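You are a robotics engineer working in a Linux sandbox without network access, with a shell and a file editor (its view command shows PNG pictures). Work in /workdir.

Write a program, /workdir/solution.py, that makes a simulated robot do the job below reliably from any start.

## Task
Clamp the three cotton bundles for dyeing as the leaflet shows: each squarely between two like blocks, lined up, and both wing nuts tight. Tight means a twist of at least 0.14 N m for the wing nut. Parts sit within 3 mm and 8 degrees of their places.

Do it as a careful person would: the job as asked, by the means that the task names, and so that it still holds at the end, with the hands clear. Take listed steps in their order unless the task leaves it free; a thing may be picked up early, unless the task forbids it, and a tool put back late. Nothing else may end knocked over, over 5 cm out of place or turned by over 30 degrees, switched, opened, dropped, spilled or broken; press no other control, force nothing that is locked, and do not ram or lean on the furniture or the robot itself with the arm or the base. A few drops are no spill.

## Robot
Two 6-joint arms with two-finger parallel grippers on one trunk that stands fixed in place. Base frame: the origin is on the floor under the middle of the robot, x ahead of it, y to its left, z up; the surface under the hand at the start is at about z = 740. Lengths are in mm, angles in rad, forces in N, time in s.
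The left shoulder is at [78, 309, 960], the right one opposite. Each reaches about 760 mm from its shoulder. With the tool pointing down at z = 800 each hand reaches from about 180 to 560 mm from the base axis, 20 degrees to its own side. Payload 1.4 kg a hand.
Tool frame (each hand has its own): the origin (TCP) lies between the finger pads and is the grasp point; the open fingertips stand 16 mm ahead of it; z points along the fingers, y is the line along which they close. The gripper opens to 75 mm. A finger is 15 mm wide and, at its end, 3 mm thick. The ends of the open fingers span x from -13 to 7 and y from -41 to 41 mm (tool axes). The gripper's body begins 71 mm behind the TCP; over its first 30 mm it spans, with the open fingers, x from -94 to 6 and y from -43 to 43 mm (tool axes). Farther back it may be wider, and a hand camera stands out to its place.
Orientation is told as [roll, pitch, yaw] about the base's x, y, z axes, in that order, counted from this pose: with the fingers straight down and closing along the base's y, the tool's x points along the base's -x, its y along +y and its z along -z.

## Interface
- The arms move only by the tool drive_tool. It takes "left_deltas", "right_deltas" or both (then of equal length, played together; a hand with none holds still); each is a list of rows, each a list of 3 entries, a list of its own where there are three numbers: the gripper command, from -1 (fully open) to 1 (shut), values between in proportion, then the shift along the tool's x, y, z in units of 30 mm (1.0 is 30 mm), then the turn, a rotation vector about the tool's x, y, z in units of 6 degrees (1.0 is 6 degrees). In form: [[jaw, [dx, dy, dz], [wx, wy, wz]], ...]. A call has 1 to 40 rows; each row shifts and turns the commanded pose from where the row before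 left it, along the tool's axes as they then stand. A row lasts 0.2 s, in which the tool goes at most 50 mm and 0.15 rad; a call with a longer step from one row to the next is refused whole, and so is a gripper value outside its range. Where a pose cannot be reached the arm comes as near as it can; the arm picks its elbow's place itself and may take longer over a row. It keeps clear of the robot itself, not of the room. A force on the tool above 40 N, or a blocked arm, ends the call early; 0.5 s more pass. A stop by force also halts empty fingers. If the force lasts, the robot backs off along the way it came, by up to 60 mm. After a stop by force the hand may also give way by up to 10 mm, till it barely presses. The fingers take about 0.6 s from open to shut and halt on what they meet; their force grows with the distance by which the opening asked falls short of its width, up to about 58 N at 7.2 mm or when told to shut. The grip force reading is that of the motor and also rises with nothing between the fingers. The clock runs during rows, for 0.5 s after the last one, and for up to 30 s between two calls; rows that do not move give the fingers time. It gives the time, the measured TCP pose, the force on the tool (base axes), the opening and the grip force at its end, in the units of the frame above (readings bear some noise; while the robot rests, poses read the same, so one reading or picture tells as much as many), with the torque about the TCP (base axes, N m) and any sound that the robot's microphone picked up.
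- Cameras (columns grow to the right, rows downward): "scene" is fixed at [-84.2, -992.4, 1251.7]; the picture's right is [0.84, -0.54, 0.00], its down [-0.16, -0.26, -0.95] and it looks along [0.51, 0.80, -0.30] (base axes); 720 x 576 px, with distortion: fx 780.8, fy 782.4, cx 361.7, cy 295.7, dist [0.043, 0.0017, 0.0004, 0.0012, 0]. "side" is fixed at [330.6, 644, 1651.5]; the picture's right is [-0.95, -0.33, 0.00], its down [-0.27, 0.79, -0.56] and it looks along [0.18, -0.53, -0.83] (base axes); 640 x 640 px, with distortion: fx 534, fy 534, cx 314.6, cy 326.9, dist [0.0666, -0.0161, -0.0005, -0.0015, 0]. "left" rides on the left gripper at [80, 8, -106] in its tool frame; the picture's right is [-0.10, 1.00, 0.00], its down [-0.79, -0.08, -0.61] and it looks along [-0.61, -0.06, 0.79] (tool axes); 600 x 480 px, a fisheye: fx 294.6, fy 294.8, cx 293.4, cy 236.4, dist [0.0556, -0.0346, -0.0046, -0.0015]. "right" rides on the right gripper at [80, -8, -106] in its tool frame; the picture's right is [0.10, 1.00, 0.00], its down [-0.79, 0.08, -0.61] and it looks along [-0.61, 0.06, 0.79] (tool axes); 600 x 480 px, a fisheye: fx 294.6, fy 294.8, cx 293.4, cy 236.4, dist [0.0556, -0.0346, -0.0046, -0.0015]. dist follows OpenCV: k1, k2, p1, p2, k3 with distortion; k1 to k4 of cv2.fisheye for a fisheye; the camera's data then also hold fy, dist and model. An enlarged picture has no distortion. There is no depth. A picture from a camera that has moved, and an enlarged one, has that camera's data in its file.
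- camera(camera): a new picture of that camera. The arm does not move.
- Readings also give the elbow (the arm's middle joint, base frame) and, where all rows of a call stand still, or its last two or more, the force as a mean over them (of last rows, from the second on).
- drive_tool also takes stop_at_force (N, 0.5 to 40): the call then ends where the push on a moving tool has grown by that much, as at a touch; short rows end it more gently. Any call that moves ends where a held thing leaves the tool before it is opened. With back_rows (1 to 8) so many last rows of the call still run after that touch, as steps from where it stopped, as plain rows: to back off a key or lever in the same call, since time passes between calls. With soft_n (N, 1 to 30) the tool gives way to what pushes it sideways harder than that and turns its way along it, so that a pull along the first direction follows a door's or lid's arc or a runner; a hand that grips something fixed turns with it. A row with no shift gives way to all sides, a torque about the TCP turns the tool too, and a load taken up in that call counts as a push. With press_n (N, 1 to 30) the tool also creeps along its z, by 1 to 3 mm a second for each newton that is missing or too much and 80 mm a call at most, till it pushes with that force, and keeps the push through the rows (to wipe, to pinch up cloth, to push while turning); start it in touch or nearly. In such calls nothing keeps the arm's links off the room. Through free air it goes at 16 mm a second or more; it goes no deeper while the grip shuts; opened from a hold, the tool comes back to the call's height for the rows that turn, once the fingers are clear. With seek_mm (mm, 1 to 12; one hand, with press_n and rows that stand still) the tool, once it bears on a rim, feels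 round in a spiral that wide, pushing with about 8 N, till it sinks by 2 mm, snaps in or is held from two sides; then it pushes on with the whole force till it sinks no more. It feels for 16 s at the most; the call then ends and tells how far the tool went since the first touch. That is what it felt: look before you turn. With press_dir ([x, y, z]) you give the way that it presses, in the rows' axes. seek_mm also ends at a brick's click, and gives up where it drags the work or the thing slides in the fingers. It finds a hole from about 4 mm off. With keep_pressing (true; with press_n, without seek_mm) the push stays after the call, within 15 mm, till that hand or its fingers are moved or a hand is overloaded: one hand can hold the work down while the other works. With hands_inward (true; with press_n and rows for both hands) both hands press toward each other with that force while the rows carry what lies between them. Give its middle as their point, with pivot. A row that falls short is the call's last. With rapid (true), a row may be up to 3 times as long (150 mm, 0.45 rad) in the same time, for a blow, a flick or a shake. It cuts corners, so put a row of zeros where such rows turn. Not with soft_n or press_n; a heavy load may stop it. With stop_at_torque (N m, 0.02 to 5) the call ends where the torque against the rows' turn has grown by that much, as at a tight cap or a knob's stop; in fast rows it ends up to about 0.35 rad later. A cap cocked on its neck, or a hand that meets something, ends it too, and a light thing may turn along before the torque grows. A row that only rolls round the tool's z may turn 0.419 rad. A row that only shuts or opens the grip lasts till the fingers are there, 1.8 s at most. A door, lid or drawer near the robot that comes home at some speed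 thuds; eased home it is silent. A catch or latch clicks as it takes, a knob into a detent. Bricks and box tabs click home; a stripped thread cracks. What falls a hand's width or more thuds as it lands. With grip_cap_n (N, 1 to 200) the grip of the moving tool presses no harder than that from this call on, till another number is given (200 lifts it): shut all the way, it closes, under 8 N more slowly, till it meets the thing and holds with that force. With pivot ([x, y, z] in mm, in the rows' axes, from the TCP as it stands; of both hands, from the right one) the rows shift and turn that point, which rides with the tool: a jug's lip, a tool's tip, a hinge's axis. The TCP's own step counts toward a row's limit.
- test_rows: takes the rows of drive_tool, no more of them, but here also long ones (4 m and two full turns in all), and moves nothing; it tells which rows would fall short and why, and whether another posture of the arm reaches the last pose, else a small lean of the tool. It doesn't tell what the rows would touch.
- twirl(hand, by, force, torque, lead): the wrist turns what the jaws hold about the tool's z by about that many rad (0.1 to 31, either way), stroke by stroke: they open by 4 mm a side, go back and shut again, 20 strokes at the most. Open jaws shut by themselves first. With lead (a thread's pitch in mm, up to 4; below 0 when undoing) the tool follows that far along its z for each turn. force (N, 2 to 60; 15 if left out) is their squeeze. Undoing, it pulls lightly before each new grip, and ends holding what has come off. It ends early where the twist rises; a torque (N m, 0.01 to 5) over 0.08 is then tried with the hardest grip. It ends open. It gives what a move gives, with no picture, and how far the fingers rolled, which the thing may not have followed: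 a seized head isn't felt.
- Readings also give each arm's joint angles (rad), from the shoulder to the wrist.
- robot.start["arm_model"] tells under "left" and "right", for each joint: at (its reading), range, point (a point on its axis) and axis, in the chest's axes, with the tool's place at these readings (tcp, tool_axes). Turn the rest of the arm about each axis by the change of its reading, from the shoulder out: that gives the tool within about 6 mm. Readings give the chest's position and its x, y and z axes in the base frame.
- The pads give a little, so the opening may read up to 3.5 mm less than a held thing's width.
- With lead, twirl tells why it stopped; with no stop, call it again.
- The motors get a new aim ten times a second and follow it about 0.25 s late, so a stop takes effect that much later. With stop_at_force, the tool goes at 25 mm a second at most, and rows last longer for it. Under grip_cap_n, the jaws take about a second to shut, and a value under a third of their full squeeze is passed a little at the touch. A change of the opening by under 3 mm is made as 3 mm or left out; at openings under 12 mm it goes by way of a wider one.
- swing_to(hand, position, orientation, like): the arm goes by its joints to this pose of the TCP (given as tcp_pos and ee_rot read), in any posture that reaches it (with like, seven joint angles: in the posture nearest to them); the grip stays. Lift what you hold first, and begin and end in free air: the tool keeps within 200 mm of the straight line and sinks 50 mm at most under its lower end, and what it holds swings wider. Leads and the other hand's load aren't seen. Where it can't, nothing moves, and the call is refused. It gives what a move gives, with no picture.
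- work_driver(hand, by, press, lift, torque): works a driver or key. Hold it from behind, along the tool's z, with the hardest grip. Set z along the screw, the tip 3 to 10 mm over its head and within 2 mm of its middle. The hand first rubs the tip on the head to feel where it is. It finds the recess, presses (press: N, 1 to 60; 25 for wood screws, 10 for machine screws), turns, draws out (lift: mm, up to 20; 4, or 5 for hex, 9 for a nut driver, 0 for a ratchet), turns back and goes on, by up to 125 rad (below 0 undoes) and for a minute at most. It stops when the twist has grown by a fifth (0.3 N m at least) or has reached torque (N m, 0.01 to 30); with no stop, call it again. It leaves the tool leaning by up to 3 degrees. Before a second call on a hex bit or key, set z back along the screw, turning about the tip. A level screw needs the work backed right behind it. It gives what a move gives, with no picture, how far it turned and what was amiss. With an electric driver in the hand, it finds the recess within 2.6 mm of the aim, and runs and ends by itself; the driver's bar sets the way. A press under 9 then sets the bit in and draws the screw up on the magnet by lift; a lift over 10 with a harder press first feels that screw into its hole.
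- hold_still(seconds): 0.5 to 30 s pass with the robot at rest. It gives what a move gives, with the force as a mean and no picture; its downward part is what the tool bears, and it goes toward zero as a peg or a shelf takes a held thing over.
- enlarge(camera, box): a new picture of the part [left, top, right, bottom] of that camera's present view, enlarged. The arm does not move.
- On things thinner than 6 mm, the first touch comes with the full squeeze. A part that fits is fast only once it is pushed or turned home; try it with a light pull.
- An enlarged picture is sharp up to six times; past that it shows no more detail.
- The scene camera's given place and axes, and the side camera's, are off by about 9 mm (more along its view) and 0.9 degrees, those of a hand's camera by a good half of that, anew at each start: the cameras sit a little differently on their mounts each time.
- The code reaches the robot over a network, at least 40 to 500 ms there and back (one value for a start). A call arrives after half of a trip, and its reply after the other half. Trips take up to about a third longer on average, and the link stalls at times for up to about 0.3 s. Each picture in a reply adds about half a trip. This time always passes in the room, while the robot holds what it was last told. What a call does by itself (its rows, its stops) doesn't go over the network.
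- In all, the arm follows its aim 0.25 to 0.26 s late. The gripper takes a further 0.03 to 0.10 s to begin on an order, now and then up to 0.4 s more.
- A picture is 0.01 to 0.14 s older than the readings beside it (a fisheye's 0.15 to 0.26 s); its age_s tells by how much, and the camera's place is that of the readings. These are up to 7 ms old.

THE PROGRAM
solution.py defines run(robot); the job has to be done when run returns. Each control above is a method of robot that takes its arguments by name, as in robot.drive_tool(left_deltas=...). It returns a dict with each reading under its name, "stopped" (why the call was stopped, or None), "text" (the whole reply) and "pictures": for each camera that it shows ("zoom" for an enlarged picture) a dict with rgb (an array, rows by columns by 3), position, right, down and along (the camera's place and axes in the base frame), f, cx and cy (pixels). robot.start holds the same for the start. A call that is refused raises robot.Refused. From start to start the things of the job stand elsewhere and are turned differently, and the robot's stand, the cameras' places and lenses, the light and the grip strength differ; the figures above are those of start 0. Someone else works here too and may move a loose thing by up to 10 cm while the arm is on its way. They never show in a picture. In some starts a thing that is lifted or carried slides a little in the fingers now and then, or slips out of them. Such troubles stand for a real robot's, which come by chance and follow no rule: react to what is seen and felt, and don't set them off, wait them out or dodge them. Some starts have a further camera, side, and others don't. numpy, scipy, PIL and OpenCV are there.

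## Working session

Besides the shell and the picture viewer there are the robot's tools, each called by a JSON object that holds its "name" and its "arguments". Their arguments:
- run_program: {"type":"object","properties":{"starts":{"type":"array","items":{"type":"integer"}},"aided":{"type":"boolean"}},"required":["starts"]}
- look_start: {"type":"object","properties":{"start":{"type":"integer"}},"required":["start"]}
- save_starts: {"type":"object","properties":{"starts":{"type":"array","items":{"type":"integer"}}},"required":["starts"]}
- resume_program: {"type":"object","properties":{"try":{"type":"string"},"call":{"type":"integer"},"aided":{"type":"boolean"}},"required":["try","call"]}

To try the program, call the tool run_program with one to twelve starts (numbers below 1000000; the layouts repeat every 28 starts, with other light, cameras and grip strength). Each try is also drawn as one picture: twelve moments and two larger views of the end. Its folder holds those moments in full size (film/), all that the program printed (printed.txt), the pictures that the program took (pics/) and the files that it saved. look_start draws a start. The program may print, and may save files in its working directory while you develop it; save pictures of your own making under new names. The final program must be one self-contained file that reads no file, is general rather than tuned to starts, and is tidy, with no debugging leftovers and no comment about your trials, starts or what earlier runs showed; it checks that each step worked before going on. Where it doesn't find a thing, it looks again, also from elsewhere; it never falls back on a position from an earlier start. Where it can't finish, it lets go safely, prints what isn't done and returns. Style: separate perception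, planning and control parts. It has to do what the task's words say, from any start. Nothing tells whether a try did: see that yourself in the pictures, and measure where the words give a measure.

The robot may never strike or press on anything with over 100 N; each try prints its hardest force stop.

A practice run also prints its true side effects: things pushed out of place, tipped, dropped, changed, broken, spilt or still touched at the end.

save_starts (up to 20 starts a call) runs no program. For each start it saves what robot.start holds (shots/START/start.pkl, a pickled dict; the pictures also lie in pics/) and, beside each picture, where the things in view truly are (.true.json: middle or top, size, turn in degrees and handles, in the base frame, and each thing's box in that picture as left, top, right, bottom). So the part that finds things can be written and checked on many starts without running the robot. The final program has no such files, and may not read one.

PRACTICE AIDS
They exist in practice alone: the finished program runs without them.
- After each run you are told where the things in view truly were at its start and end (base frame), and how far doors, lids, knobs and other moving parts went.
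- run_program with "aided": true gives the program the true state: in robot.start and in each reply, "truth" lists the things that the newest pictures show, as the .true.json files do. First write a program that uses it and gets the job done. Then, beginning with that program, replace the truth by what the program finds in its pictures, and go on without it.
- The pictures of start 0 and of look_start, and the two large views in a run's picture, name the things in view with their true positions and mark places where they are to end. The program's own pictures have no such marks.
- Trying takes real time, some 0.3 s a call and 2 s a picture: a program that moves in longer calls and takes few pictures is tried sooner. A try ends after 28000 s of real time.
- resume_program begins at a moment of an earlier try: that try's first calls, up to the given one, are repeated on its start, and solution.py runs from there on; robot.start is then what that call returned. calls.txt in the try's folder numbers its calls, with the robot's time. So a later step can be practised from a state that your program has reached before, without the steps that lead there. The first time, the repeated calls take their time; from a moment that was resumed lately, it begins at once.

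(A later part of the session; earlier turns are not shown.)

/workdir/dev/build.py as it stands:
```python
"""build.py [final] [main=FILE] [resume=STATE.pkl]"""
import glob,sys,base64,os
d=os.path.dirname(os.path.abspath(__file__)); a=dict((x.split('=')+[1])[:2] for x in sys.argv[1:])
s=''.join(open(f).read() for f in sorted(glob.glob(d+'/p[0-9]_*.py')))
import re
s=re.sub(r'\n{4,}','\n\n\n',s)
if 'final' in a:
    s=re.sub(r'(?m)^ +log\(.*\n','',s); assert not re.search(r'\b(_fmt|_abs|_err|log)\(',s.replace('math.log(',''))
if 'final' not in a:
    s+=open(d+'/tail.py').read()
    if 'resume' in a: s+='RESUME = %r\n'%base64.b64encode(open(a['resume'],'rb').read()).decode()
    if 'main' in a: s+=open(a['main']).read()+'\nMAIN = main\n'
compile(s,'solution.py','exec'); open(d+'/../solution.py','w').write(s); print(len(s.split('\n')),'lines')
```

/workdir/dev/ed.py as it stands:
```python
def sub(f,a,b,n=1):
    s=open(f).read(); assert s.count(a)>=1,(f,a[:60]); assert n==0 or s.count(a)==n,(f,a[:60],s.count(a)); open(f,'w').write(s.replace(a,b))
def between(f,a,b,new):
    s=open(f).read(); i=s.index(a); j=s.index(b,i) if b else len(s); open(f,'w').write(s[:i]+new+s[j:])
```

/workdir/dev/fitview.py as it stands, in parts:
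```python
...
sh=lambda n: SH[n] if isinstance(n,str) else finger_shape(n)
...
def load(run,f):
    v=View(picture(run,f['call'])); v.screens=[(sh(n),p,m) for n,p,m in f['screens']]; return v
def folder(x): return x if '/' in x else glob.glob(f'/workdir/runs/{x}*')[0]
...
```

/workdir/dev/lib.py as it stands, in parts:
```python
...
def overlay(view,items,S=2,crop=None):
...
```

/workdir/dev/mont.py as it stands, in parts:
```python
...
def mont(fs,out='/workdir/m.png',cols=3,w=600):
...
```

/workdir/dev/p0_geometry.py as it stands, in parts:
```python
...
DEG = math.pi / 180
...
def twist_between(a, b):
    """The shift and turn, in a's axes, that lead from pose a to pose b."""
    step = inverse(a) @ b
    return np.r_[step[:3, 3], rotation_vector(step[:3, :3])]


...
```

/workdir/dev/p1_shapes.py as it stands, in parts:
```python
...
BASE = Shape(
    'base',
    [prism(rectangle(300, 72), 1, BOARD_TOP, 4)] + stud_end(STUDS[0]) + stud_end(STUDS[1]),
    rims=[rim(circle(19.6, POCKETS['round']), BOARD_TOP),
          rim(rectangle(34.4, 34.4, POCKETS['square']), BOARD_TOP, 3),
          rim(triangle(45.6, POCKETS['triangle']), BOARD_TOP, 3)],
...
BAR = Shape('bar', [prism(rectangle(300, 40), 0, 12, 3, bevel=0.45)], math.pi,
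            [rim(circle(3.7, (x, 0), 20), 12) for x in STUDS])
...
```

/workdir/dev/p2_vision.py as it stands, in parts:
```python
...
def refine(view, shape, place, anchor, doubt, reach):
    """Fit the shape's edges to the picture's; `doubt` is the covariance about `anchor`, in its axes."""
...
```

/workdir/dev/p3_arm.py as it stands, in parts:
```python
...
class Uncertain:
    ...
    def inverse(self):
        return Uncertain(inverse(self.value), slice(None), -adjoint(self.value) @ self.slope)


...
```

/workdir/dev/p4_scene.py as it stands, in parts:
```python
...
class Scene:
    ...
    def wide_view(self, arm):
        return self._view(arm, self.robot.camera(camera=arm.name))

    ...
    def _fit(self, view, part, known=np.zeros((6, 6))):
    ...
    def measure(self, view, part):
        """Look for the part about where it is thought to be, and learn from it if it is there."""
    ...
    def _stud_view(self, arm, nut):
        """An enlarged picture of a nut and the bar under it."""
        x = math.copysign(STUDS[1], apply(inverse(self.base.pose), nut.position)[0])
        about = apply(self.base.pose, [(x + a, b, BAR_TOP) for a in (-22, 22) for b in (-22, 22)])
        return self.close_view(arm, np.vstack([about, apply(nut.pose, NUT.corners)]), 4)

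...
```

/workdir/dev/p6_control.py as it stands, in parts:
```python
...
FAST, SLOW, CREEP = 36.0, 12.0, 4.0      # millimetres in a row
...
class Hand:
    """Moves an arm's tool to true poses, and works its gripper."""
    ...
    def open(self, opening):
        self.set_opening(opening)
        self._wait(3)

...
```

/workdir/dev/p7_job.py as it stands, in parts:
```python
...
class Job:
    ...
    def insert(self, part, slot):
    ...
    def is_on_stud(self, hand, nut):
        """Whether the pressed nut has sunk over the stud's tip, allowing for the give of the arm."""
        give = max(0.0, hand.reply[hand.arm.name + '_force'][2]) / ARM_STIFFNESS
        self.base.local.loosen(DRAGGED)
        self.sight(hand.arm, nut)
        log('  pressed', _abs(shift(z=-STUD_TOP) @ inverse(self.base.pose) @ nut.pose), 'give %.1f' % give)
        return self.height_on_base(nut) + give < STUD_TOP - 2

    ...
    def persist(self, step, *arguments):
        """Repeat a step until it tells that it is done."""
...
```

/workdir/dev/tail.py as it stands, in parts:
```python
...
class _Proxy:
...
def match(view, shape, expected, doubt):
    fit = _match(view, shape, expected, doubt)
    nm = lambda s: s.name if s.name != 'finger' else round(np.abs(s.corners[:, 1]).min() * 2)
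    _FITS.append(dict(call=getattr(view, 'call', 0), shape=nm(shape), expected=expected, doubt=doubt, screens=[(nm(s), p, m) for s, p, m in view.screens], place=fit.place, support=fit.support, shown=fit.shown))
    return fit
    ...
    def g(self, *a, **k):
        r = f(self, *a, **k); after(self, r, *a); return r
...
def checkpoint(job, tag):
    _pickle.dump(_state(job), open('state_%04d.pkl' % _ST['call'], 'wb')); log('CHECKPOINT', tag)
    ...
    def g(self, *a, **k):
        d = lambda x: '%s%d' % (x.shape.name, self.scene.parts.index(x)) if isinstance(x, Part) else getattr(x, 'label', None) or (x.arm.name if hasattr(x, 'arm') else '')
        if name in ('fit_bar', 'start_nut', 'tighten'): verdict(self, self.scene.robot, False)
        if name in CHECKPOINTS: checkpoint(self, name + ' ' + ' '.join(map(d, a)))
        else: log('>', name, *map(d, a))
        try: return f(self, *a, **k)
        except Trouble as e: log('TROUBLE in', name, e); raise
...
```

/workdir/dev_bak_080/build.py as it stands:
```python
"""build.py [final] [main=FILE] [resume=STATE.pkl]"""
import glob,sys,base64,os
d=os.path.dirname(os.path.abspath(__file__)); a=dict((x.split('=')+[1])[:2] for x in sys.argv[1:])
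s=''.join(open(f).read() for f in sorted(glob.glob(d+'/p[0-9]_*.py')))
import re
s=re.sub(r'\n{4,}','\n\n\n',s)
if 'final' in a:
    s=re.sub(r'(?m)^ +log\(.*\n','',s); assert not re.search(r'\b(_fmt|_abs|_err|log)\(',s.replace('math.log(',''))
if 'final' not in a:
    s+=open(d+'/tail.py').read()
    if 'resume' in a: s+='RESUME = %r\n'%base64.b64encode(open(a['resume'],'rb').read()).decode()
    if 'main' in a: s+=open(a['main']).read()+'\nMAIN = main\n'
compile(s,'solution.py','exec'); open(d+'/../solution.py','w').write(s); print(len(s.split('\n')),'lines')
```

```bash
cd /workdir; cat dev/p4_scene.py
```

```text
# ======================================================================================
# Perception: looking with the hands' cameras
# ======================================================================================

GOOD_SUPPORT = 0.5
FISHEYE_SIZE = np.array([600, 480])


class Scene:
    """All that is known of the arms, the table and the parts, and the ways to learn more."""

    def __init__(self, robot):
        self.robot = robot
        self.estimate = Estimate()
        self.arms = [Arm(name, self.estimate, robot.start) for name in ('left', 'right')]
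        kinds = BLOCKS * 2 + [BUNDLE] * 3 + [BAR, BASE] + [NUT] * 2
        self.parts = [Part(shape, self.estimate) for shape in kinds]
        self.base, self.bar = (self.parts[kinds.index(shape)] for shape in (BASE, BAR))
        self.table_outline = np.zeros((0, 2), np.float32)
        self.table_depth = 0.0

    def standing(self, *but):
        """The parts whose places are known and that no hand holds."""
        holders = (None, self.base) if self.base.found else (None,)
        return [part for part in self.parts if part.found and part.holder in holders and part not in but]

    def on_table(self):
        return [part for part in self.standing() if part.holder is None]

    def room_on_table(self, point):
        """How far a point lies inside the table's edge, and short of the leaflet that stands behind the parts."""
        inside = cv2.pointPolygonTest(self.table_outline, (float(point[0]), float(point[1])), True)
        return min(inside, self.table_depth - point[0])

    # ---------------------------------------------------------------- pictures

    def _view(self, arm, reply):
        view = View(next(iter(reply['pictures'].values())))
        view.arm = arm
        arm.note_pose(view.pose @ inverse(arm.lens))         # a joint may have crept since the last move
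        return view

    def wide_view(self, arm):
        return self._view(arm, self.robot.camera(camera=arm.name))

    def close_view(self, arm, points, border):
        """An enlarged picture that holds the points in the room, with so many pixels about them."""
        uv = arm.fisheye.pixels(apply(inverse(arm.pose @ arm.camera_in_tool().value), points))
        half = np.clip(np.ptp(uv, axis=0).max() / 2 + border, 50, 160)
        middle = np.clip((uv.min(0) + uv.max(0)) / 2, half, FISHEYE_SIZE - half)
        box = [int(side) for side in (*(middle - half), *(middle + half))]
        return self._view(arm, self.robot.enlarge(camera=arm.name, box=box))

    def _stage(self, view, part=None):
        """Give the view its present best pose, and as screens all that may hide the part."""
        tool = inverse(view.arm.camera_in_tool().value)
        view.pose = view.arm.pose @ inverse(tool)
        view.screens = [(finger_shape(round(view.arm.opening)), tool, 1.5), (PALM, tool, 2.0)]
        view.screens += [(gripper_shape(round(arm.opening)), inverse(view.pose) @ arm.pose, 3.0)
                         for arm in self.arms if arm is not view.arm]
        for other in self.parts:
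            if part is not None and other.found and other is not part:
                margin = 1.5 if other.position[2] > part.position[2] + 3 else -0.5
                if part is self.base and other.settled and other.local.value[2, 3] < BOARD_TOP:
                    margin = 4.0
                view.screens.append((other.shape, inverse(view.pose) @ other.pose, margin))

    def _in_camera(self, view, part):
        if part.holder is view.arm:
            return view.arm.camera_in_tool().inverse() @ part.local.uncertain()
        return (view.arm.uncertain() @ view.arm.camera_in_tool()).inverse() @ part.uncertain()

    def _vagueness(self, view, part):
        """About how far the part may be from where the view is expected to show it."""
        return math.sqrt(np.trace(self.estimate.doubt(self._in_camera(view, part))[:3, :3]))

    # ---------------------------------------------------------------- measuring

    def calibrate_camera(self, arm):
        """Learn from the open fingers where the camera sits on the hand."""
        view = self._view(arm, self.robot.enlarge(camera=arm.name, box=[170, 120, 430, 380]))
        expected = arm.camera_in_tool().inverse()
        view.screens = [(PALM, expected.value, 8.0)]
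        fingers, doubt = finger_shape(WIDEST_OPENING), self.estimate.doubt(expected)
        fit = max((match(view, fingers, shift(z=depth) @ expected.value, doubt)
                   for depth in (0, -5, 5, -10, 10, -15, 15)), key=lambda fit: fit.support)
        arm.calibrated = fit.support > 0.7
        if arm.calibrated:
            self.estimate.absorb(expected, fit)

    def shown(self, view, part):
        """The share of the part's edges that the view should show."""
        self._stage(view, part)
        return project_edges(view, part.shape, inverse(view.pose) @ part.pose).shown

    def _fit(self, view, part, known=np.zeros((6, 6))):
        self._stage(view, part)
        expected = self._in_camera(view, part)
        doubt = np.linalg.inv(np.linalg.inv(self.estimate.doubt(expected)) + known)
        fit = match(view, part.shape, expected.value, doubt)
        if fit.shown < 0.12 and part.shape.radius < 60:
            fit.support = 0.0
        elif part.holder is not view.arm and colour_match(view, part.shape, fit.place) < 0.35:
            fit.support -= 0.22          # glare can wash a colour out, so very clear edges still count
        return fit

    def measure(self, view, part):
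        """Look for the part about where it is thought to be, and learn from it if it is there."""
        fit = self._fit(view, part)
        if fit.support < GOOD_SUPPORT:
            return False
        if self.estimate.weigh(self._in_camera(view, part), fit)[2] > 4.5:
            moved = self.base if part.settled else part
            moved.local.loosen(2 * moved.play())
            fit = max(self._fit(view, part), fit, key=lambda fit: fit.support)
        self.estimate.absorb(self._in_camera(view, part), fit)
        return True

    def _is_laden(self, part):
        return any(other.holder is part for other in self.parts)

    def _adopt(self, view, part, place):
        """Give the part the place of a patch, if its shape fits there."""
        before, fits, guesses = part.pose, [], [place]
        laden = self._is_laden(part)
        if part is self.base:
            guesses.append(place @ turn(z=math.pi))
        if laden:
            guesses = [max(guesses, key=lambda guess: guess[:3, 0] @ before[:3, 0])]
        for guess in guesses:
            part.put(None, guess, ON_TABLE)
            sight = unit(apply(inverse(guess), view.pose[:3, 3]))
            known = np.diag([0, 0, 0, 0, 0, (3 * DEG) ** -2 if part.shape.radius > 60 else 0.0])
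            known[:3, :3] = (np.eye(3) - np.outer(sight, sight)) / 4 ** 2
            fits.append(self._fit(view, part, known))
        fit = max(fits, key=lambda fit: fit.support)
        if fit.support < (0.6 if part.shape in (BASE, NUT) else 0.75) or fit.shown < (0.4 if laden else 0.7):
            part.put(None, before, ON_TABLE)
            return False
        part.put(None, flat_on_table(view.pose @ fit.place), ON_TABLE)
        self.estimate.absorb(self._in_camera(view, part), fit)
        part.found = True
        self.table_depth = max(self.table_depth, apply(part.pose, part.shape.corners)[:, 0].max() + 25)
        return True

    def _taken(self, view, point):
        """Whether a known part stands at this point of the table or hides it."""
        for other in self.standing() + [part for part in self.parts if isinstance(part.holder, Arm)]:
            back = inverse(other.pose)
            if other.shape.hides(apply(back, view.pose[:3, 3]), apply(back, [point + (0, 0, 10)]), 7.0)[0]:
                return True
        return False

    def missing(self, *shapes):
        return [part for part in self.parts if not part.found and (part.shape in shapes or not shapes)]

    def _guesses(self, view, shape):
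        """Places in the room at which the view may show a missing part of this shape."""
        if self.missing(shape):
            self._stage(view)
            yield from list(patches(view, shape))[:6]
        if self.missing(shape) and shape is not NUT:
            self._stage(view, self.missing(shape)[0])
            cover, place = best_cover(view, shape)
            if cover > (0.9 if shape.radius > 60 else 1.15):
                yield place

    def discover(self, view):
        """Search a wide view for the parts whose places are not known; for the base first, if it bears some."""
        base_first = self._is_laden(self.base) and not self.base.found
        for shape in [BASE] if base_first else BLOCKS + [BUNDLE, BASE, BAR, NUT]:
            for place in self._guesses(view, shape):
                self._stage(view)
                point = place[:3, 3]
                clear = view.shows(apply(inverse(view.pose), [point]))[0] and not self._taken(view, point)
                if self.missing(shape) and clear and length(point - view.pose[:3, 3]) < 560:
                    part = min(self.missing(shape), key=lambda part: length(part.position - point))
                    closer = self.close_view(view.arm, [point + (0, 0, 10)], 50) if shape is NUT else view
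                    self._adopt(closer, part, place)

    def _nearest_side(self, point):
        """How far the point lies outside the nearest part on the table, seen from above, and in which direction."""
        options = []
        for other in self.on_table():
            planes = other.shape.solids[0].planes
            sides = planes[np.abs(planes[:, 2]) < 0.9]
            outside = sides @ (*apply(inverse(other.pose), point), 1)
            options.append((outside.max(), other.pose[:3, :3] @ sides[outside.argmax(), :3]))
        return min(options, key=lambda option: option[0])

    def _askew_guesses(self, view, part):
        """Poses in the room at which the view may show a part that lies on another one or leans against it."""
        for z in TABLE_Z + np.array([5, 25, 50]):
            self._stage(view, part)
            cover, place = best_cover(view, part.shape, z)
            middle = place[:3, 3] + (0, 0, 12)
            distance, outward = self._nearest_side(middle)
            if cover > 0.7 and distance < part.shape.radius + 5 and length(middle - view.pose[:3, 3]) < 450:
                for tilt in (0, 20 * DEG, 40 * DEG):
                    turned = rotation(tilt * np.cross((0, 0, 1), outward)) @ place[:3, :3]
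                    yield pose(turned, middle) @ shift(z=-part.shape.height / 2)

    def _adopt_askew(self, view, part):
        """Search for a missing part that does not lie flat on the table; it is then reckoned with the base."""
        before, fits = part.pose, []
        for guess in self._askew_guesses(view, part):
            part.put(self.base, guess, ASKEW)
            fit = self._fit(view, part)
            foot = apply(view.pose, fit.place[:3, 3])
            if fit.shown > 0.8 and all(length(other.position - foot) > 14 for other in self.standing(self.base)):
                fits.append(fit)
        fit = max(fits, key=lambda fit: fit.support, default=None)
        part.put(None, before, ON_TABLE)
        if fit is None or fit.support < 0.8:
            return
        place = view.pose @ fit.place
        if all(other.shape.distance(apply(inverse(other.pose) @ place, part.shape.points)).min() > 8
               for other in self.standing()):
            self._adopt(view, part, flat_on_table(place))            # it has nothing to lean on
        else:
            part.put(self.base, place, ASKEW)
            self.estimate.absorb(self._in_camera(view, part), fit)
            part.found = True
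        log('  askew', part.shape.name, len(fits), fit and '%.2f' % fit.support, _abs(part.local.value), _err(self, part))

    def _note_table(self, view):
        self._stage(view)
        mask = cv2.erode((view.share('table') > 0.7).astype(np.uint8), np.ones((7, 7)))
        _, labels, stats, _ = cv2.connectedComponentsWithStats(mask)
        large = np.isin(labels, np.flatnonzero(stats[1:, cv2.CC_STAT_AREA] > 3000) + 1)
        ground = view.on_level(np.argwhere(large)[::7, ::-1], TABLE_Z)
        ground = ground[np.linalg.norm(ground - view.pose[:3, 3], axis=1) < 410, :2].astype(np.float32)
        if len(ground):
            self.table_outline = cv2.convexHull(np.vstack([self.table_outline, ground]))[:, 0]

    def measure_closely(self, arm, part):
        """Measure the part, and the settled ones under it, in one enlarged picture."""
        under = [other for other in self.standing(part)
                 if other.settled and length((other.position - part.position)[:2]) < 20]
        view = self.close_view(arm, np.vstack([apply(each.pose, each.shape.corners) for each in [part] + under]), 14)
        for other in under:
            if self.shown(view, other) > 0.2:
                self.measure(view, other)
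        return self.measure(view, part)

    def measure_afresh(self, arm, part):
        """Measure the part in a wide view, with more doubt of where it lies on its holder."""
        part.local.loosen(2 * part.play())
        return self.measure(self.wide_view(arm), part)

    def follow(self, arm, part):
        """Measure a part that may have shifted on its holder."""
        return self.measure_closely(arm, part) or self.measure_afresh(arm, part)

    def measure_ends(self, arm, bar):
        """Measure the base and the bar over it, in an enlarged picture of each end; tells whether the bar was seen."""
        box = np.array([(x, y, z) for x in (-30, 30) for y, z in ((-36, 0), (36, 0), (0, 130))])
        eye, seen = apply(arm.pose, arm.lens[:3, 3]), False
        for x in sorted(STUDS, key=lambda x: length(apply(self.base.pose, (x, 0, 0)) - eye)):
            view = self.close_view(arm, apply(self.base.pose, box + (x, 0, 0)), 6)
            view.depth_error = 0.02
            self.measure(view, self.base)
            seen |= self.measure(view, bar)
        return seen

    def measure_clamp(self, arm):
        """Measure the base and the bar on it in a wide view."""
        view = self.wide_view(arm)
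        return any([self.measure(view, part) for part in (self.bar, self.base)])

    def _stud_view(self, arm, nut):
        """An enlarged picture of a nut and the bar under it."""
        x = math.copysign(STUDS[1], apply(inverse(self.base.pose), nut.position)[0])
        about = apply(self.base.pose, [(x + a, b, BAR_TOP) for a in (-22, 22) for b in (-22, 22)])
        return self.close_view(arm, np.vstack([about, apply(nut.pose, NUT.corners)]), 4)

    def measure_stud(self, arm, nut):
        """Measure a nut, and the bar and the stud under it, beginning with the one that shows best."""
        view = self._stud_view(arm, nut)
        parts = sorted((self.bar, nut), key=lambda part: -self._fit(view, part).support) + [self.base]
        return all([self.measure(view, part) for part in parts][:2])

    def find_on_stud(self, arm, nut):
        """Search for a nut on its stud, at any height and however it is turned."""
        def support(guess):
            nut.local.reset(guess, spread(0.2, 2, 0.5, 10))
            return self._fit(view, nut).support

        view, x = self._stud_view(arm, nut), math.copysign(STUDS[1], nut.local.value[0, 3])
        self.measure(view, self.bar)
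        support(max((level_pose(x, 0, BAR_TOP + z, yaw * DEG) for z in (1, 5) for yaw in range(0, 180, 15)),
                    key=support))
        return self.measure(view, nut)

    def measure_clamped(self, arm, part):
        """Measure a part under the bar, with the base and the bar as marks, in one enlarged picture."""
        section = ((-36, 0), (36, 0), (-20, BAR_TOP), (20, BAR_TOP))
        about = [(part.local.value[0, 3] + x, y, z) for x in (-30, 30) for y, z in section]
        view = self.close_view(arm, apply(self.base.pose, about), 4)
        return [self.measure(view, each) for each in (self.base, self.bar, part)][-1]

    def _soundest_first(self, view, parts):
        """The parts in the order in which to measure them.

        While the camera's pose is in doubt, a part that has been moved, or whose twin is taken for it,
        would mislead the estimate; so those go first that lie off their places as most others do.
        """
        if all(self._vagueness(view, part) > 7 for part in parts):
            fits = {part: self._fit(view, part) for part in parts}
            offsets = {part: unit(fit.place[:3, 3]) - unit(self._in_camera(view, part).value[:3, 3])
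                       for part, fit in fits.items() if fit.support > GOOD_SUPPORT}
            common = np.median([np.zeros(3), *offsets.values()], axis=0)
            return sorted(parts, key=lambda part: length(offsets.get(part, 1.0) - common))
        return sorted(parts, key=lambda part: length(part.position - view.arm.pose[:3, 3]) - part.shape.radius)

    def scan(self, arm):
        """Take a wide view: follow up the standing parts, note which are gone, find missing ones.

        Gives the parts that were seen.
        """
        def distance(part):
            return length(part.position - view.pose[:3, 3])

        view = self.wide_view(arm)
        shown = {part: self.shown(view, part) for part in self.standing() if part.holder is None or part.settled}
        in_view = [part for part in shown if shown[part] > (0.12 if part is self.base else 0.3)
                   and distance(part) < (260 if part.shape is NUT else 480)]
        seen = []
        for part in self._soundest_first(view, in_view):
            if part.settled and self._vagueness(view, part) > 12:
                continue                 # it could be mistaken for its neighbour
            if self.measure(view, part):
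                seen.append(part)
            elif shown[part] > 0.75 and distance(part) < 380 and part.shape is not NUT and not part.settled:
                part.found = False
        unknown = self.missing()
        self.discover(view)
        for part in self.missing(*BLOCKS, BUNDLE, BAR):
            if part.went_astray and seen and self.base.found:
                self._adopt_askew(view, part)
        seen += [part for part in unknown if part.found]
        if len(seen) > 1:
            self._note_table(view)
        return seen

    def forget(self):
        """Doubt what has been learnt of the arms, and where things stand on the table."""
        for arm in self.arms:
            arm.errors.loosen(0.5 * ARM_ERRORS)
        for part in self.on_table():
            if not self._is_laden(part):
                part.lose()
        self.base.local.loosen(5 * NUDGED)
```

```bash
cd /workdir/dev; export OMP_NUM_THREADS=1 OPENBLAS_NUM_THREADS=1; cat fitview.py; python fitview.py 086_start316 746 751; sed -n '/^def match/,$p' p2_vision.py | head -150
```

```text
"""fitview.py RUNFOLDER fit numbers... [refit] -> m.png (magenta/green: fit; yellow: expected)"""
from lib import *
import json
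from PIL import Image
SH={s.name:s for s in BLOCKS+[BUNDLE,BAR,BASE,NUT,PALM,gripper_shape(39)]}
sh=lambda n: SH[n] if isinstance(n,str) else finger_shape(n)
def picture(run,call):
    calls=[int(l.split()[0]) for l in open(run+'/calls.txt') if l.split()[-1] in('camera','enlarge')]
    fs=sorted((f for f in glob.glob(run+'/pics/*.png') if not os.path.basename(f).startswith('000')),key=lambda f:int(os.path.basename(f).split('_')[0]))
    f=fs[calls.index(call)-len(calls)]; j=json.load(open(f[:-3]+'json')); j['rgb']=np.array(Image.open(f).convert('RGB')); return j
def load(run,f):
    v=View(picture(run,f['call'])); v.screens=[(sh(n),p,m) for n,p,m in f['screens']]; return v
def folder(x): return x if '/' in x else glob.glob(f'/workdir/runs/{x}*')[0]
if __name__=='__main__':
    run=folder(sys.argv[1]); F=pickle.load(open(run+'/fits.pkl','rb')); ims=[]; A=sys.argv[2:]
    for i in [int(x) for x in A if x.isdigit()]:
        f=F[i]; v=load(run,f); s=sh(f['shape']); place,sup=f['place'],f['support']
        if 'refit' in A: fit=match(v,s,f['expected'],f['doubt']); place,sup=fit.place,fit.support
        e=project_edges(v,s,place); ext=np.ptp(e.uv,axis=0).max() if len(e.uv) else 600; S=int(np.clip(450/ext,1,8))
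        im=overlay(v,[(s,place)] if 'bare' not in A else [],S=S,crop=None if 'full' in A or 'bare' in A else 60); im=cv2.resize(im,(600,int(600*im.shape[0]/im.shape[1])))
        cv2.putText(im,'#%d c%d %s %.2f'%(i,f['call'],f['shape'],sup),(4,22),0,.7,(255,0,0),2); ims.append(im)
    mont(ims,cols=min(3,len(ims)),w=600 if len(ims)<7 else 480)
def match(view, shape, expected, doubt):
    """The best fit of the shape about its expected pose in the camera's frame."""
    scale = view.scale(expected[:3, 3])
    slide = np.clip(3.5 * scale * math.sqrt(np.linalg.eigvalsh(doubt[:3, :3])[-1]), 5, 130)
    yaw_range = min(2.5 * math.sqrt(doubt[5, 5]), shape.symmetry / 2)
    count = int(yaw_range / max(5 / (scale * shape.radius), 0.05 if shape.radius > 60 else 0.2) + 0.5)
    slid = [slide_to_match(view, shape, expected @ turn(z=yaw), slide)
            for yaw in np.linspace(-yaw_range, yaw_range, 2 * count + 3)[1:-1]]
    turning = math.sqrt(np.trace(doubt[3:5, 3:5]) + min(doubt[5, 5], 0.05 ** 2))
    reach = np.clip(scale * shape.radius * 2 * turning + slide / 15, 4, 20)
    starts = [place for _, place in sorted(slid, key=lambda s: -s[0])[:3]]
    fits = [refine(view, shape, start, expected, 4 * doubt, reach) for start in starts]
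    if max(fit.support for fit in fits) < 0.85:
        # With a long reach, two edges that lie side by side may both be drawn to the stronger one.
        fits += [refine(view, shape, start, expected, 4 * doubt, 3.0) for start in (starts[0], expected)]
    return max(fits, key=lambda fit: fit.support)


def colour_match(view, shape, place):
    """How far the shape's upper face, or else all that lies inside its outline, has the shape's colour."""
    points = shape.solids[0].points
    middle, matches = points.mean(0), []
    for inside in (points[points[:, 2] > points[:, 2].max() - 0.1] * (0.8, 0.8, 1), middle + 0.8 * (points - middle)):
        inside = apply(place, inside)
        inside = inside[view.shows(inside)]
        if shape.coloured and len(inside):
            matches.append(float(sample(view.share(shape.name), view.pixels(inside)[None]).mean()))
    return max(matches, default=1.0)


def patches(view, shape):
    """Poses in the room for the patches that have the shape's colour and size and lie on the table."""
    mask = (view.share(shape.name) > 0.5).astype(np.uint8)
    if shape is NUT:
        # Steel has no colour of its own, so the yellow rule that is printed on the table is cut out.
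        mask[cv2.dilate(view.share('square'), np.ones((7, 7))) > 0.4] = 0
        mask = cv2.morphologyEx(mask, cv2.MORPH_CLOSE, np.ones((3, 3)))
    else:
        mask = cv2.morphologyEx(mask, cv2.MORPH_OPEN, np.ones((7, 7) if shape is BASE else (3, 3)))
    long, short = np.sort(np.ptp(shape.corners[:, :2], axis=0))[::-1]
    least = 0.4 if shape is NUT else 0.75
    count, labels, stats, _ = cv2.connectedComponentsWithStats(mask)
    for label in np.flatnonzero(stats[1:, cv2.CC_STAT_AREA] >= 25) + 1:
        patch = (labels == label).astype(np.uint8)
        around = cv2.dilate(patch, np.ones((11, 11))) > cv2.dilate(patch, np.ones((5, 5)))
        ground = view.on_level(np.argwhere(patch)[:, ::-1], TABLE_Z + 12)
        middle, sides, angle = cv2.minAreaRect(ground[:, :2].astype(np.float32))
        if (view.share('table')[around].mean() > 0.45
                and least * long < max(sides) < 1.2 * long + 35 and least * short < min(sides) < 1.2 * short + 35):
            yield level_pose(*middle, TABLE_Z, angle * DEG + (math.pi / 2 if sides[1] > sides[0] else 0))


def best_cover(view, shape, z=TABLE_Z):
    """How well and at what pose of this height the shape covers its own colour, which may run on into other things."""
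    def plane(xs, ys, z):
        return np.stack(np.meshgrid(xs, ys, z), -1)[:, :, 0]

    ground = plane(np.arange(150, 760, 5), np.arange(-760, 760, 5), z + 12)
    points = apply(inverse(view.pose), ground)
    contrast = sample(view.share(shape.name) - view.share('table'), view.pixels(points))
    contrast *= view.shows(points.reshape(-1, 3)).reshape(contrast.shape)
    steps = math.ceil(shape.radius / 5) + 4
    near, options = 5 * np.arange(-steps, steps + 1), []
    for yaw in np.arange(0, min(shape.symmetry, math.pi), 10 / shape.radius):
        distance = shape.solids[0].distance(apply(turn(z=-yaw), plane(near, near, 6)))
        inside, about = distance < 0, np.abs(distance - 13) < 7
        scores = cv2.filter2D(contrast, -1, inside / inside.sum() - about / about.sum(), borderType=cv2.BORDER_CONSTANT)
        options.append((scores.max(), level_pose(*ground.reshape(-1, 3)[scores.argmax(), :2], z, yaw)))
    return max(options, key=lambda option: option[0])
```

View /workdir/m.png

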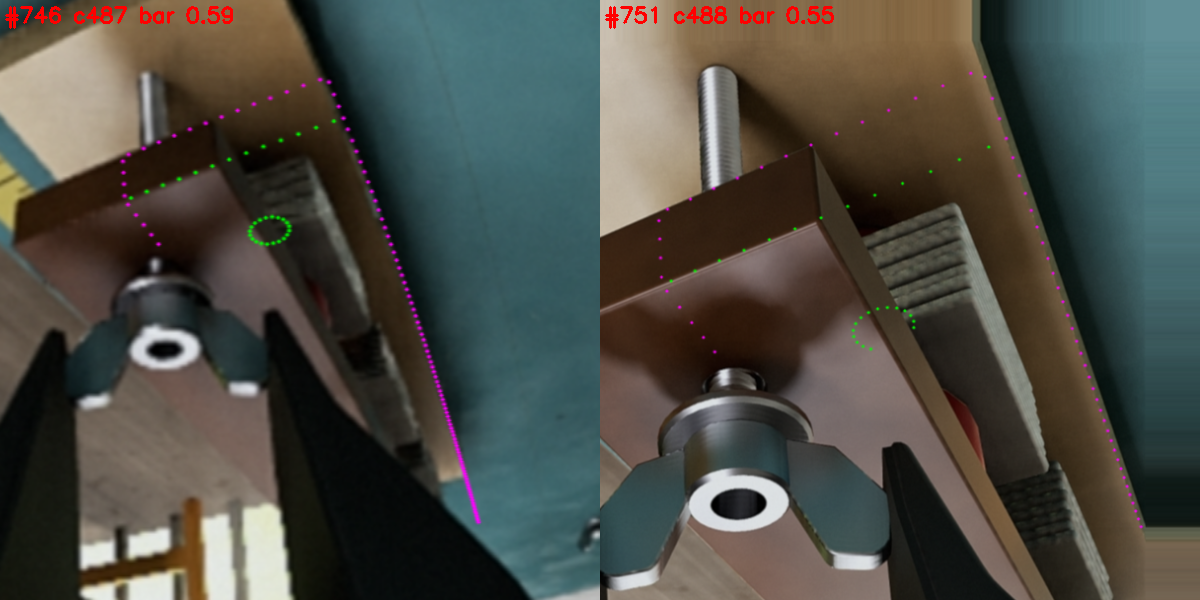

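```bash
cd /workdir/dev; export OMP_NUM_THREADS=1 OPENBLAS_NUM_THREADS=1; cat > /tmp/a.py <<'E'
import sys; sys.path.insert(0,'/workdir/dev')
from fitview import *
run=folder('086_start316'); F=pickle.load(open(run+'/fits.pkl','rb'))
f=F[746]; v=load(run,f); s=BAR
print(np.sqrt(np.diag(f['doubt'])))
fm=lambda t:'(%.1f %.1f %.1f|%.1f %.1f %.1f)' % (*t[:3], *(t[3:] / DEG))
ims=[]
for reach in (3,5,8,12,20):
    fit=refine(v,s,f['expected'],f['expected'],4*f['doubt'],reach); print(reach,'%.2f %.2f'%(fit.support,fit.shown),fm(twist_between(f['expected'],fit.place)))
    if reach in (5,): ims.append(cv2.resize(overlay(v,[(s,fit.place)],S=2,crop=60),(600,600)))
ims.insert(0,cv2.resize(overlay(v,[(s,f['expected'])],S=2,crop=60),(600,600)))
mont(ims,cols=2,w=600)
E
python /tmp/a.py; sed -n '/^def refine/,/^def match/p' p2_vision.py
```

```text
[6.76 6.78 1.65 0.01 0.01 0.14]
3 0.48 0.42 (6.4 -3.0 7.5|0.5 0.7 0.5)
5 0.48 0.42 (6.4 -3.0 7.4|0.6 0.6 0.5)
8 0.58 0.40 (0.7 2.3 0.3|-0.2 0.5 0.2)
12 0.58 0.39 (0.7 2.3 0.4|-0.2 0.5 0.2)
20 0.58 0.39 (0.7 2.3 0.3|-0.2 0.5 0.2)
def refine(view, shape, place, anchor, doubt, reach):
    """Fit the shape's edges to the picture's; `doubt` is the covariance about `anchor`, in its axes."""
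    prior = np.linalg.inv(doubt)
    for reach in [*np.geomspace(reach, 2.5, 2 + int(2.5 * math.log(reach / 2.5))), 2.0]:
        edges = project_edges(view, shape, place)
        if len(edges.uv) < 12:
            return Fit(place, 0.0, edges.shown, np.zeros((6, 6)), np.zeros(6))
        grain = 0.3 + 0.08 * view.scale(apply(place, edges.points).mean(0))
        offsets, weights = find_edges(view, shape, edges, reach)
        targets = edges.uv + offsets[:, None] * edges.normals
        swelling = 0.0
        for scale in (0.6 * reach, 0.35 * reach, 0.3 * reach):
            uv, jacobian = edge_jacobian(view, edges, place)
            misses = ((targets - uv) * edges.normals).sum(1)
            trust = weights / (1 + ((misses - swelling * edges.outline) / max(scale, grain)) ** 2)
            weighted = jacobian * trust[:, None] / (4 * grain ** 2)
            full, pull = weighted.T @ jacobian, weighted.T @ misses
            stiffness = full[6, 6] + 1 / grain ** 2
            information = full[:6, :6] - np.outer(full[6, :6], full[6, :6]) / stiffness
            reduced = pull[:6] - full[6, :6] * pull[6] / stiffness
            step = np.linalg.solve(information + prior, reduced + prior @ twist_between(place, anchor))
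            swelling = (pull[6] - full[6, :6] @ step) / stiffness
            place = place @ twist_pose(step)
    close = np.exp(-((misses - swelling * edges.outline) / (0.5 + 2 * grain)) ** 2)
    fit = Fit(place, float(np.mean(weights * close)), edges.shown, information, reduced - information @ step)
    fit.blur(shared_error(view, edges, place, grain))
    return fit


def slide_to_match(view, shape, place, reach):
    """Slide the shape across the picture by up to `reach` pixels; gives the best score and pose."""
    edges = project_edges(view, shape, place)
    if len(edges.uv) < 12:
        return -1.0, place
    some = np.flatnonzero(edges.half_widths == 0)[::max(1, len(edges.uv) // 110)]
    uv, normals, outline = edges.uv[some], edges.normals[some], edges.outline[some]
    step = max(1.0, reach / 20)
    grid = np.arange(-reach, reach + 0.01, step)
    slides = np.stack(np.meshgrid(grid, grid), -1).reshape(-1, 2)
    at = uv[:, None] + slides
    gap = (1.0 + step) * normals[:, None]
    across = np.linalg.norm(sample(view.rgb, at + gap) - sample(view.rgb, at - gap), axis=2)
    gap = gap[..., ::-1] * (1, -1)
    along = np.linalg.norm(sample(view.rgb, at + gap) - sample(view.rgb, at - gap), axis=2)
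    score = ramp(across - along, 4, 40).mean(0)
    if outline.any():
        at, gap = at[outline], (2.0 + step) * normals[outline, None]
        share = view.share(shape.name)
        score += (sample(share, at - gap) - sample(share, at + gap)).mean(0)
    score *= 1 - 0.1 * (slides ** 2).sum(1) / reach ** 2
    best = int(np.argmax(score))
    middle = uv.mean(0)
    before, after = view.rays([middle, middle + slides[best]])
    distance = length(apply(place, edges.points).mean(0))
    return float(score[best]), shift(*(after - before) * distance) @ place


def match(view, shape, expected, doubt):
```

View /workdir/m.png

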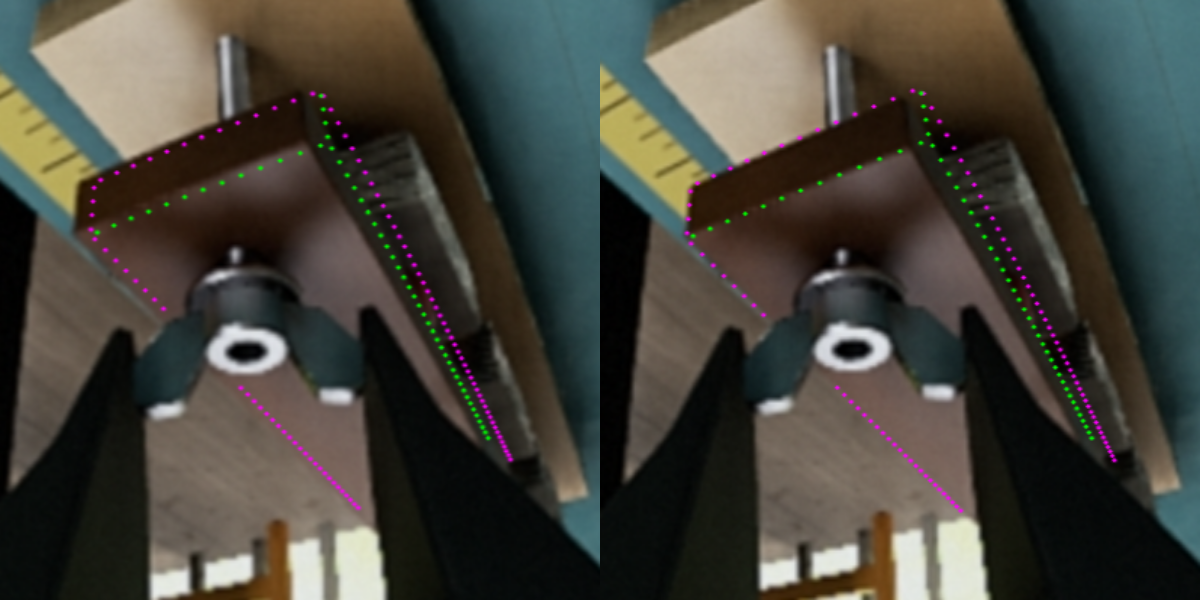

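```bash
cd /workdir/dev; export OMP_NUM_THREADS=1 OPENBLAS_NUM_THREADS=1; rm -rf ../dev_bak_086; mkdir ../dev_bak_086; cp p[0-9]_*.py ../dev_bak_086/; python - <<'E'
from ed import *
f='p4_scene.py'
sub(f,'''    def measure_clamp(self, arm):
        """Measure the base and the bar on it in a wide view."""
        view = self.wide_view(arm)
        return any([self.measure(view, part) for part in (self.bar, self.base)])
''','''    def _clearest_first(self, view, *parts):
        return sorted(parts, key=lambda part: -self._fit(view, part).support)

    def measure_clamp(self, arm):
        """Measure the base and the bar on it in a wide view."""
        view = self.wide_view(arm)
        return any([self.measure(view, part) for part in self._clearest_first(view, self.bar, self.base)])
''')
sub(f,'''        """Measure a nut, and the bar and the stud under it, beginning with the one that shows best."""
        view = self._stud_view(arm, nut)
        parts = sorted((self.bar, nut), key=lambda part: -self._fit(view, part).support) + [self.base]
        return all([self.measure(view, part) for part in parts][:2])
''','''        """Measure a nut, and the bar and the stud under it."""
        view = self._stud_view(arm, nut)
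        parts = self._clearest_first(view, self.bar, nut) + [self.base]
        return all([self.measure(view, part) for part in parts][:2])
''')
E
cat > /tmp/a.py <<'E'
import sys; sys.path.insert(0,'/workdir/dev')
from fitview import *
run=folder('086_start316'); F=pickle.load(open(run+'/fits.pkl','rb'))
f=F[746]; v=load(run,f); g=F[747]
fm=lambda t:'(%.1f %.1f %.1f|%.1f %.1f %.1f)' % (*t[:3], *(t[3:] / DEG))
rel=inverse(f['place'])@g['expected']
exp=f['expected']@rel
v.screens=[(sh(n),(f['expected']@inverse(f['place'])@p if n not in ('palm',) and isinstance(n,str) and n!='nut' and n!='gripper' else p),m) for n,p,m in g['screens']]
print([n for n,p,m in g['screens']])
fit=match(v,BASE,exp,f['doubt']); print(fit.support,fit.shown,fm(twist_between(exp,fit.place)))
E
python /tmp/a.py
cat > m_nut.py <<'E'
def main(job):
    old = Job.is_on_stud
    def probe(self, hand, nut):
        checkpoint(self, 'pressed')
        return old(self, hand, nut)
    Job.is_on_stud = probe
    old_rise = Hand.rise
    def rise(self, height, speed=SLOW):
        if speed == CREEP:
            nut = [p for p in job.scene.parts if p.holder is self.arm][0]
            job.is_on_stud(self, nut)
            raise SystemError('stop here')
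        old_rise(self, height, speed)
    Hand.rise = rise
    job.persist(job.fill)
E
git diff --stat 2>/dev/null; cp p4_scene.py /tmp/p4_new.py; cp ../dev_bak_086/p4_scene.py p4_scene.py; python build.py main=m_nut.py resume=../runs/086_start314/state_0400.pkl; cp /tmp/p4_new.py p4_scene.py
```

```text
[34, 'palm', 'gripper', 'round', 'square', 'triangle', 'round', 'square', 'triangle', 'bundle', 'bundle', 'bundle', 'bar', 'nut', 'nut']
0.9237486360415824 0.2857142857142857 (1.0 -3.1 -2.5|-0.6 0.4 0.1)
2588 lines
```

{"name": "resume_program", "arguments": {"try": "086_start314", "call": 400, "aided": true}}

```text
start 314: the program ran to its end; ended at 730 s after 25 calls; force stops 0; side effects: dc nut is still touched; picture: runs/087_start314/film.png
truly, at the start (base frame, mm): dye clamp base middle [486.0, 227.0, 784.0], turned 79.0 degrees; round resist block middle [303.0, 360.0, 748.0], turned -53.0 degrees; round resist block middle [366.0, 436.0, 748.0], turned -92.0 degrees; folded cotton bundle middle [336.0, 2.0, 750.0], turned -107.0 degrees; square resist block middle [452.0, 499.0, 748.0], turned -50.0 degrees; square resist block middle [544.0, 612.0, 748.0], turned -80.0 degrees; folded cotton bundle middle [559.0, -117.0, 750.0], turned -111.0 degrees; triangle resist block middle [321.0, 546.0, 748.0], turned -53.0 degrees; triangle resist block middle [446.0, 425.0, 748.0], turned -85.0 degrees; folded cotton bundle middle [520.0, -247.0, 750.0], turned -68.0 degrees; clamp bar middle [618.0, 165.0, 746.0], turned 99.0 degrees; wing nut middle [346.0, -82.0, 750.0], turned -138.0 degrees; wing nut middle [388.0, -159.0, 750.0], turned -77.0 degrees
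truly, at the end (base frame, mm): dye clamp base middle [493.0, 225.0, 784.0], turned 83.0 degrees; round resist block middle [483.0, 149.0, 796.0], turned -99.0 degrees; round resist block middle [484.0, 149.0, 760.0], turned -61.0 degrees; folded cotton bundle middle [484.0, 149.0, 778.0], turned 172.0 degrees; square resist block middle [494.0, 224.0, 760.0], turned -97.0 degrees; square resist block middle [493.0, 224.0, 796.0], turned -98.0 degrees; folded cotton bundle middle [503.0, 299.0, 778.0], turned 172.0 degrees; triangle resist block middle [510.0, 304.0, 796.0], turned -37.0 degrees; triangle resist block middle [511.0, 303.0, 760.0], turned -37.0 degrees; folded cotton bundle middle [493.0, 224.0, 778.0], turned 83.0 degrees; clamp bar middle [494.0, 225.0, 810.0], turned 83.0 degrees; wing nut middle [478.0, 96.0, 832.0], turned 157.0 degrees; wing nut middle [509.0, 354.0, 832.0], turned -150.0 degrees; centre medallion middle [405.0, -665.0, 744.0], turned -90.0 degrees; dye clamp leaflet middle [792.0, 167.0, 873.0], turned -88.0 degrees; red fabric petal middle [351.0, -765.0, 746.0], turned -88.0 degrees
SystemError: stop here
ro(-1 -0|-0) sq(-1 -1|0) tr(-2 -1|-0) bu(-1 -0|-1) bu(-1 -0|0) bu(-1 -1|-1) ro(-1 1|-0) sq(-1 -0|-1) tr(-1 -0|-0) ba(0 -1|0) nu(0 -1|832)
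calls 425 sim 728.4 cpu 6 missing []
```

```bash
cd /workdir; grep -vE "measure #[0-9]+ (bar|base)" runs/087_start314/log.txt | sed -n '/start_nut/,/^\[[0-9]* [0-9]*s\] left errors/p' | tail -28 | cut -c1-230; diff dev/p4_scene.py dev_bak_086/p4_scene.py | head -30
```

```text
    job.persist(job.fill)
    ~~~~~~~~~~~^^^^^^^^^^
  File "solution.py", line 2406, in persist
    if step(*arguments):
       ~~~~^^^^^^^^^^^^
  File "solution.py", line 2532, in g
    try: return f(self, *a, **k)
                ~^^^^^^^^^^^^^^^
  File "solution.py", line 2216, in fill
    return self.supply(slot, parts)
           ~~~~~~~~~~~^^^^^^^^^^^^^
  File "solution.py", line 2532, in g
    try: return f(self, *a, **k)
                ~^^^^^^^^^^^^^^^
  File "solution.py", line 2231, in supply
    {BAR: self.fit_bar, NUT: self.start_nut}.get(part.shape, self.insert)(part, slot)
    ~~~~~~~~~~~~~~~~~~~~~~~~~~~~~~~~~~~~~~~~~~~~~~~~~~~~~~~~~~~~~~~~~~~~~^^^^^^^^^^^^
  File "solution.py", line 2532, in g
    try: return f(self, *a, **k)
                ~^^^^^^^^^^^^^^^
  File "solution.py", line 2267, in start_nut
    hand.rise(25, CREEP)
    ~~~~~~~~~^^^^^^^^^^^
  File "solution.py", line 2582, in rise
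    raise SystemError('stop here')
SystemError: stop here

[424 728s] left errors [ 0.1 -0.2 -0.2  2.6  1.4 -1.5  0.4  1.   0.8 -0.1 -0.8 -0.1] [10.1 -2.7  3.7]
268,270d267
<     def _clearest_first(self, view, *parts):
<         return sorted(parts, key=lambda part: -self._fit(view, part).support)
< 
274c271
<         return any([self.measure(view, part) for part in self._clearest_first(view, self.bar, self.base)])
---
>         return any([self.measure(view, part) for part in (self.bar, self.base)])
283c280
<         """Measure a nut, and the bar and the stud under it."""
---
>         """Measure a nut, and the bar and the stud under it, beginning with the one that shows best."""
285c282
<         parts = self._clearest_first(view, self.bar, nut) + [self.base]
---
>         parts = sorted((self.bar, nut), key=lambda part: -self._fit(view, part).support) + [self.base]
```

```bash
cd /workdir; grep -E "^\[(4(1[6-9]|2[0-9])) " runs/087_start314/log.txt | grep -E "drive_tool|nut|pressed|line_up" | cut -c1-230; ls runs/087_start314 | grep state
```

```text
[416 715s] drive_tool left 7  [512.6, 354.7, 847.2] F [1.09, 0.28, 3.84] T [0.05, 0.06, -0.02] w 34.5 49.9 J -0.20 0.75 0.00 1.32 1.02 1.61 1.52 
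[417 718s] drive_tool left 12 {'stop_at_torque': 0.15} [508.3, 353.2, 845.4] F [-3.71, 0.11, 2.24] T [-0.01, -0.05, -0.03] w 34.5 49.7 J -0.16 0.86 0.00 1.13 1.07 1.58 0.52 
[418 721s] drive_tool left 11 {'stop_at_torque': 0.15} [506.1, 355.5, 843.9] F [-2.0, 0.05, 6.31] T [-0.01, 0.0, 0.0] w 34.5 50.0 J -0.10 0.85 0.00 1.14 1.04 1.55 -0.29 
[419 725s] drive_tool left 14 {'stop_at_torque': 0.15} [509.2, 359.8, 844.5] F [0.36, -0.25, 9.41] T [-0.03, 0.0, 0.03] w 34.5 50.6 J -0.06 0.73 0.00 1.36 0.98 1.51 -1.47 
[419 725s] CHECKPOINT pressed
[421 725s]   measure #24 nut 12 OK sup 0.87 shown 0.87 d 144 (0.0 0.4 0.5|0.6 -0.0 -0.1) onbase est (130.7 -0.6 85.7 yaw -71.9 tilt 1.7) true (132.4 0.3 87.3 yaw 108.0 tilt 0.0) 1
[421 725s]   pressed (130.7 -0.6 -1.8 yaw -71.9 tilt 1.7) give 2.2
[422 728s] drive_tool left 30 {'stop_at_torque': 0.15} [508.1, 358.4, 840.7] F [3.0, -0.4, 2.9] T [-0.02, 0.04, 0.03] w 34.5 50.0 J -0.07 0.79 0.00 1.26 1.01 1.49 -1.07 stopped in row 6 (left hand): the torque grew by the amount a
[422 728s] CHECKPOINT pressed
[424 728s]   measure #31 nut 12 OK sup 0.88 shown 0.87 d 144 (0.1 0.7 0.3|0.5 -0.4 -1.2) onbase est (129.2 0.1 81.9 yaw -52.8 tilt 0.5) true (130.0 -0.2 82.0 yaw 127.0 tilt 0.0) 0
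[424 728s]   pressed (129.5 0.2 -5.3 yaw -52.8 tilt 0.6) give 0.6
[424 728s] 11 nut (472.6 101.3 821.8 yaw -23.1 tilt 0.7)
[424 728s] 12 nut (502.9 359.0 822.0 yaw 30.4 tilt 1.0)
[425 728s] true wing nut by the round blocks [ 0.1 -0.8  6.3] est (0.0 0.0 6.0|0.0 0.0 73.7)
state_0400.pkl
state_0419.pkl
state_0422.pkl
state_0424.pkl
```

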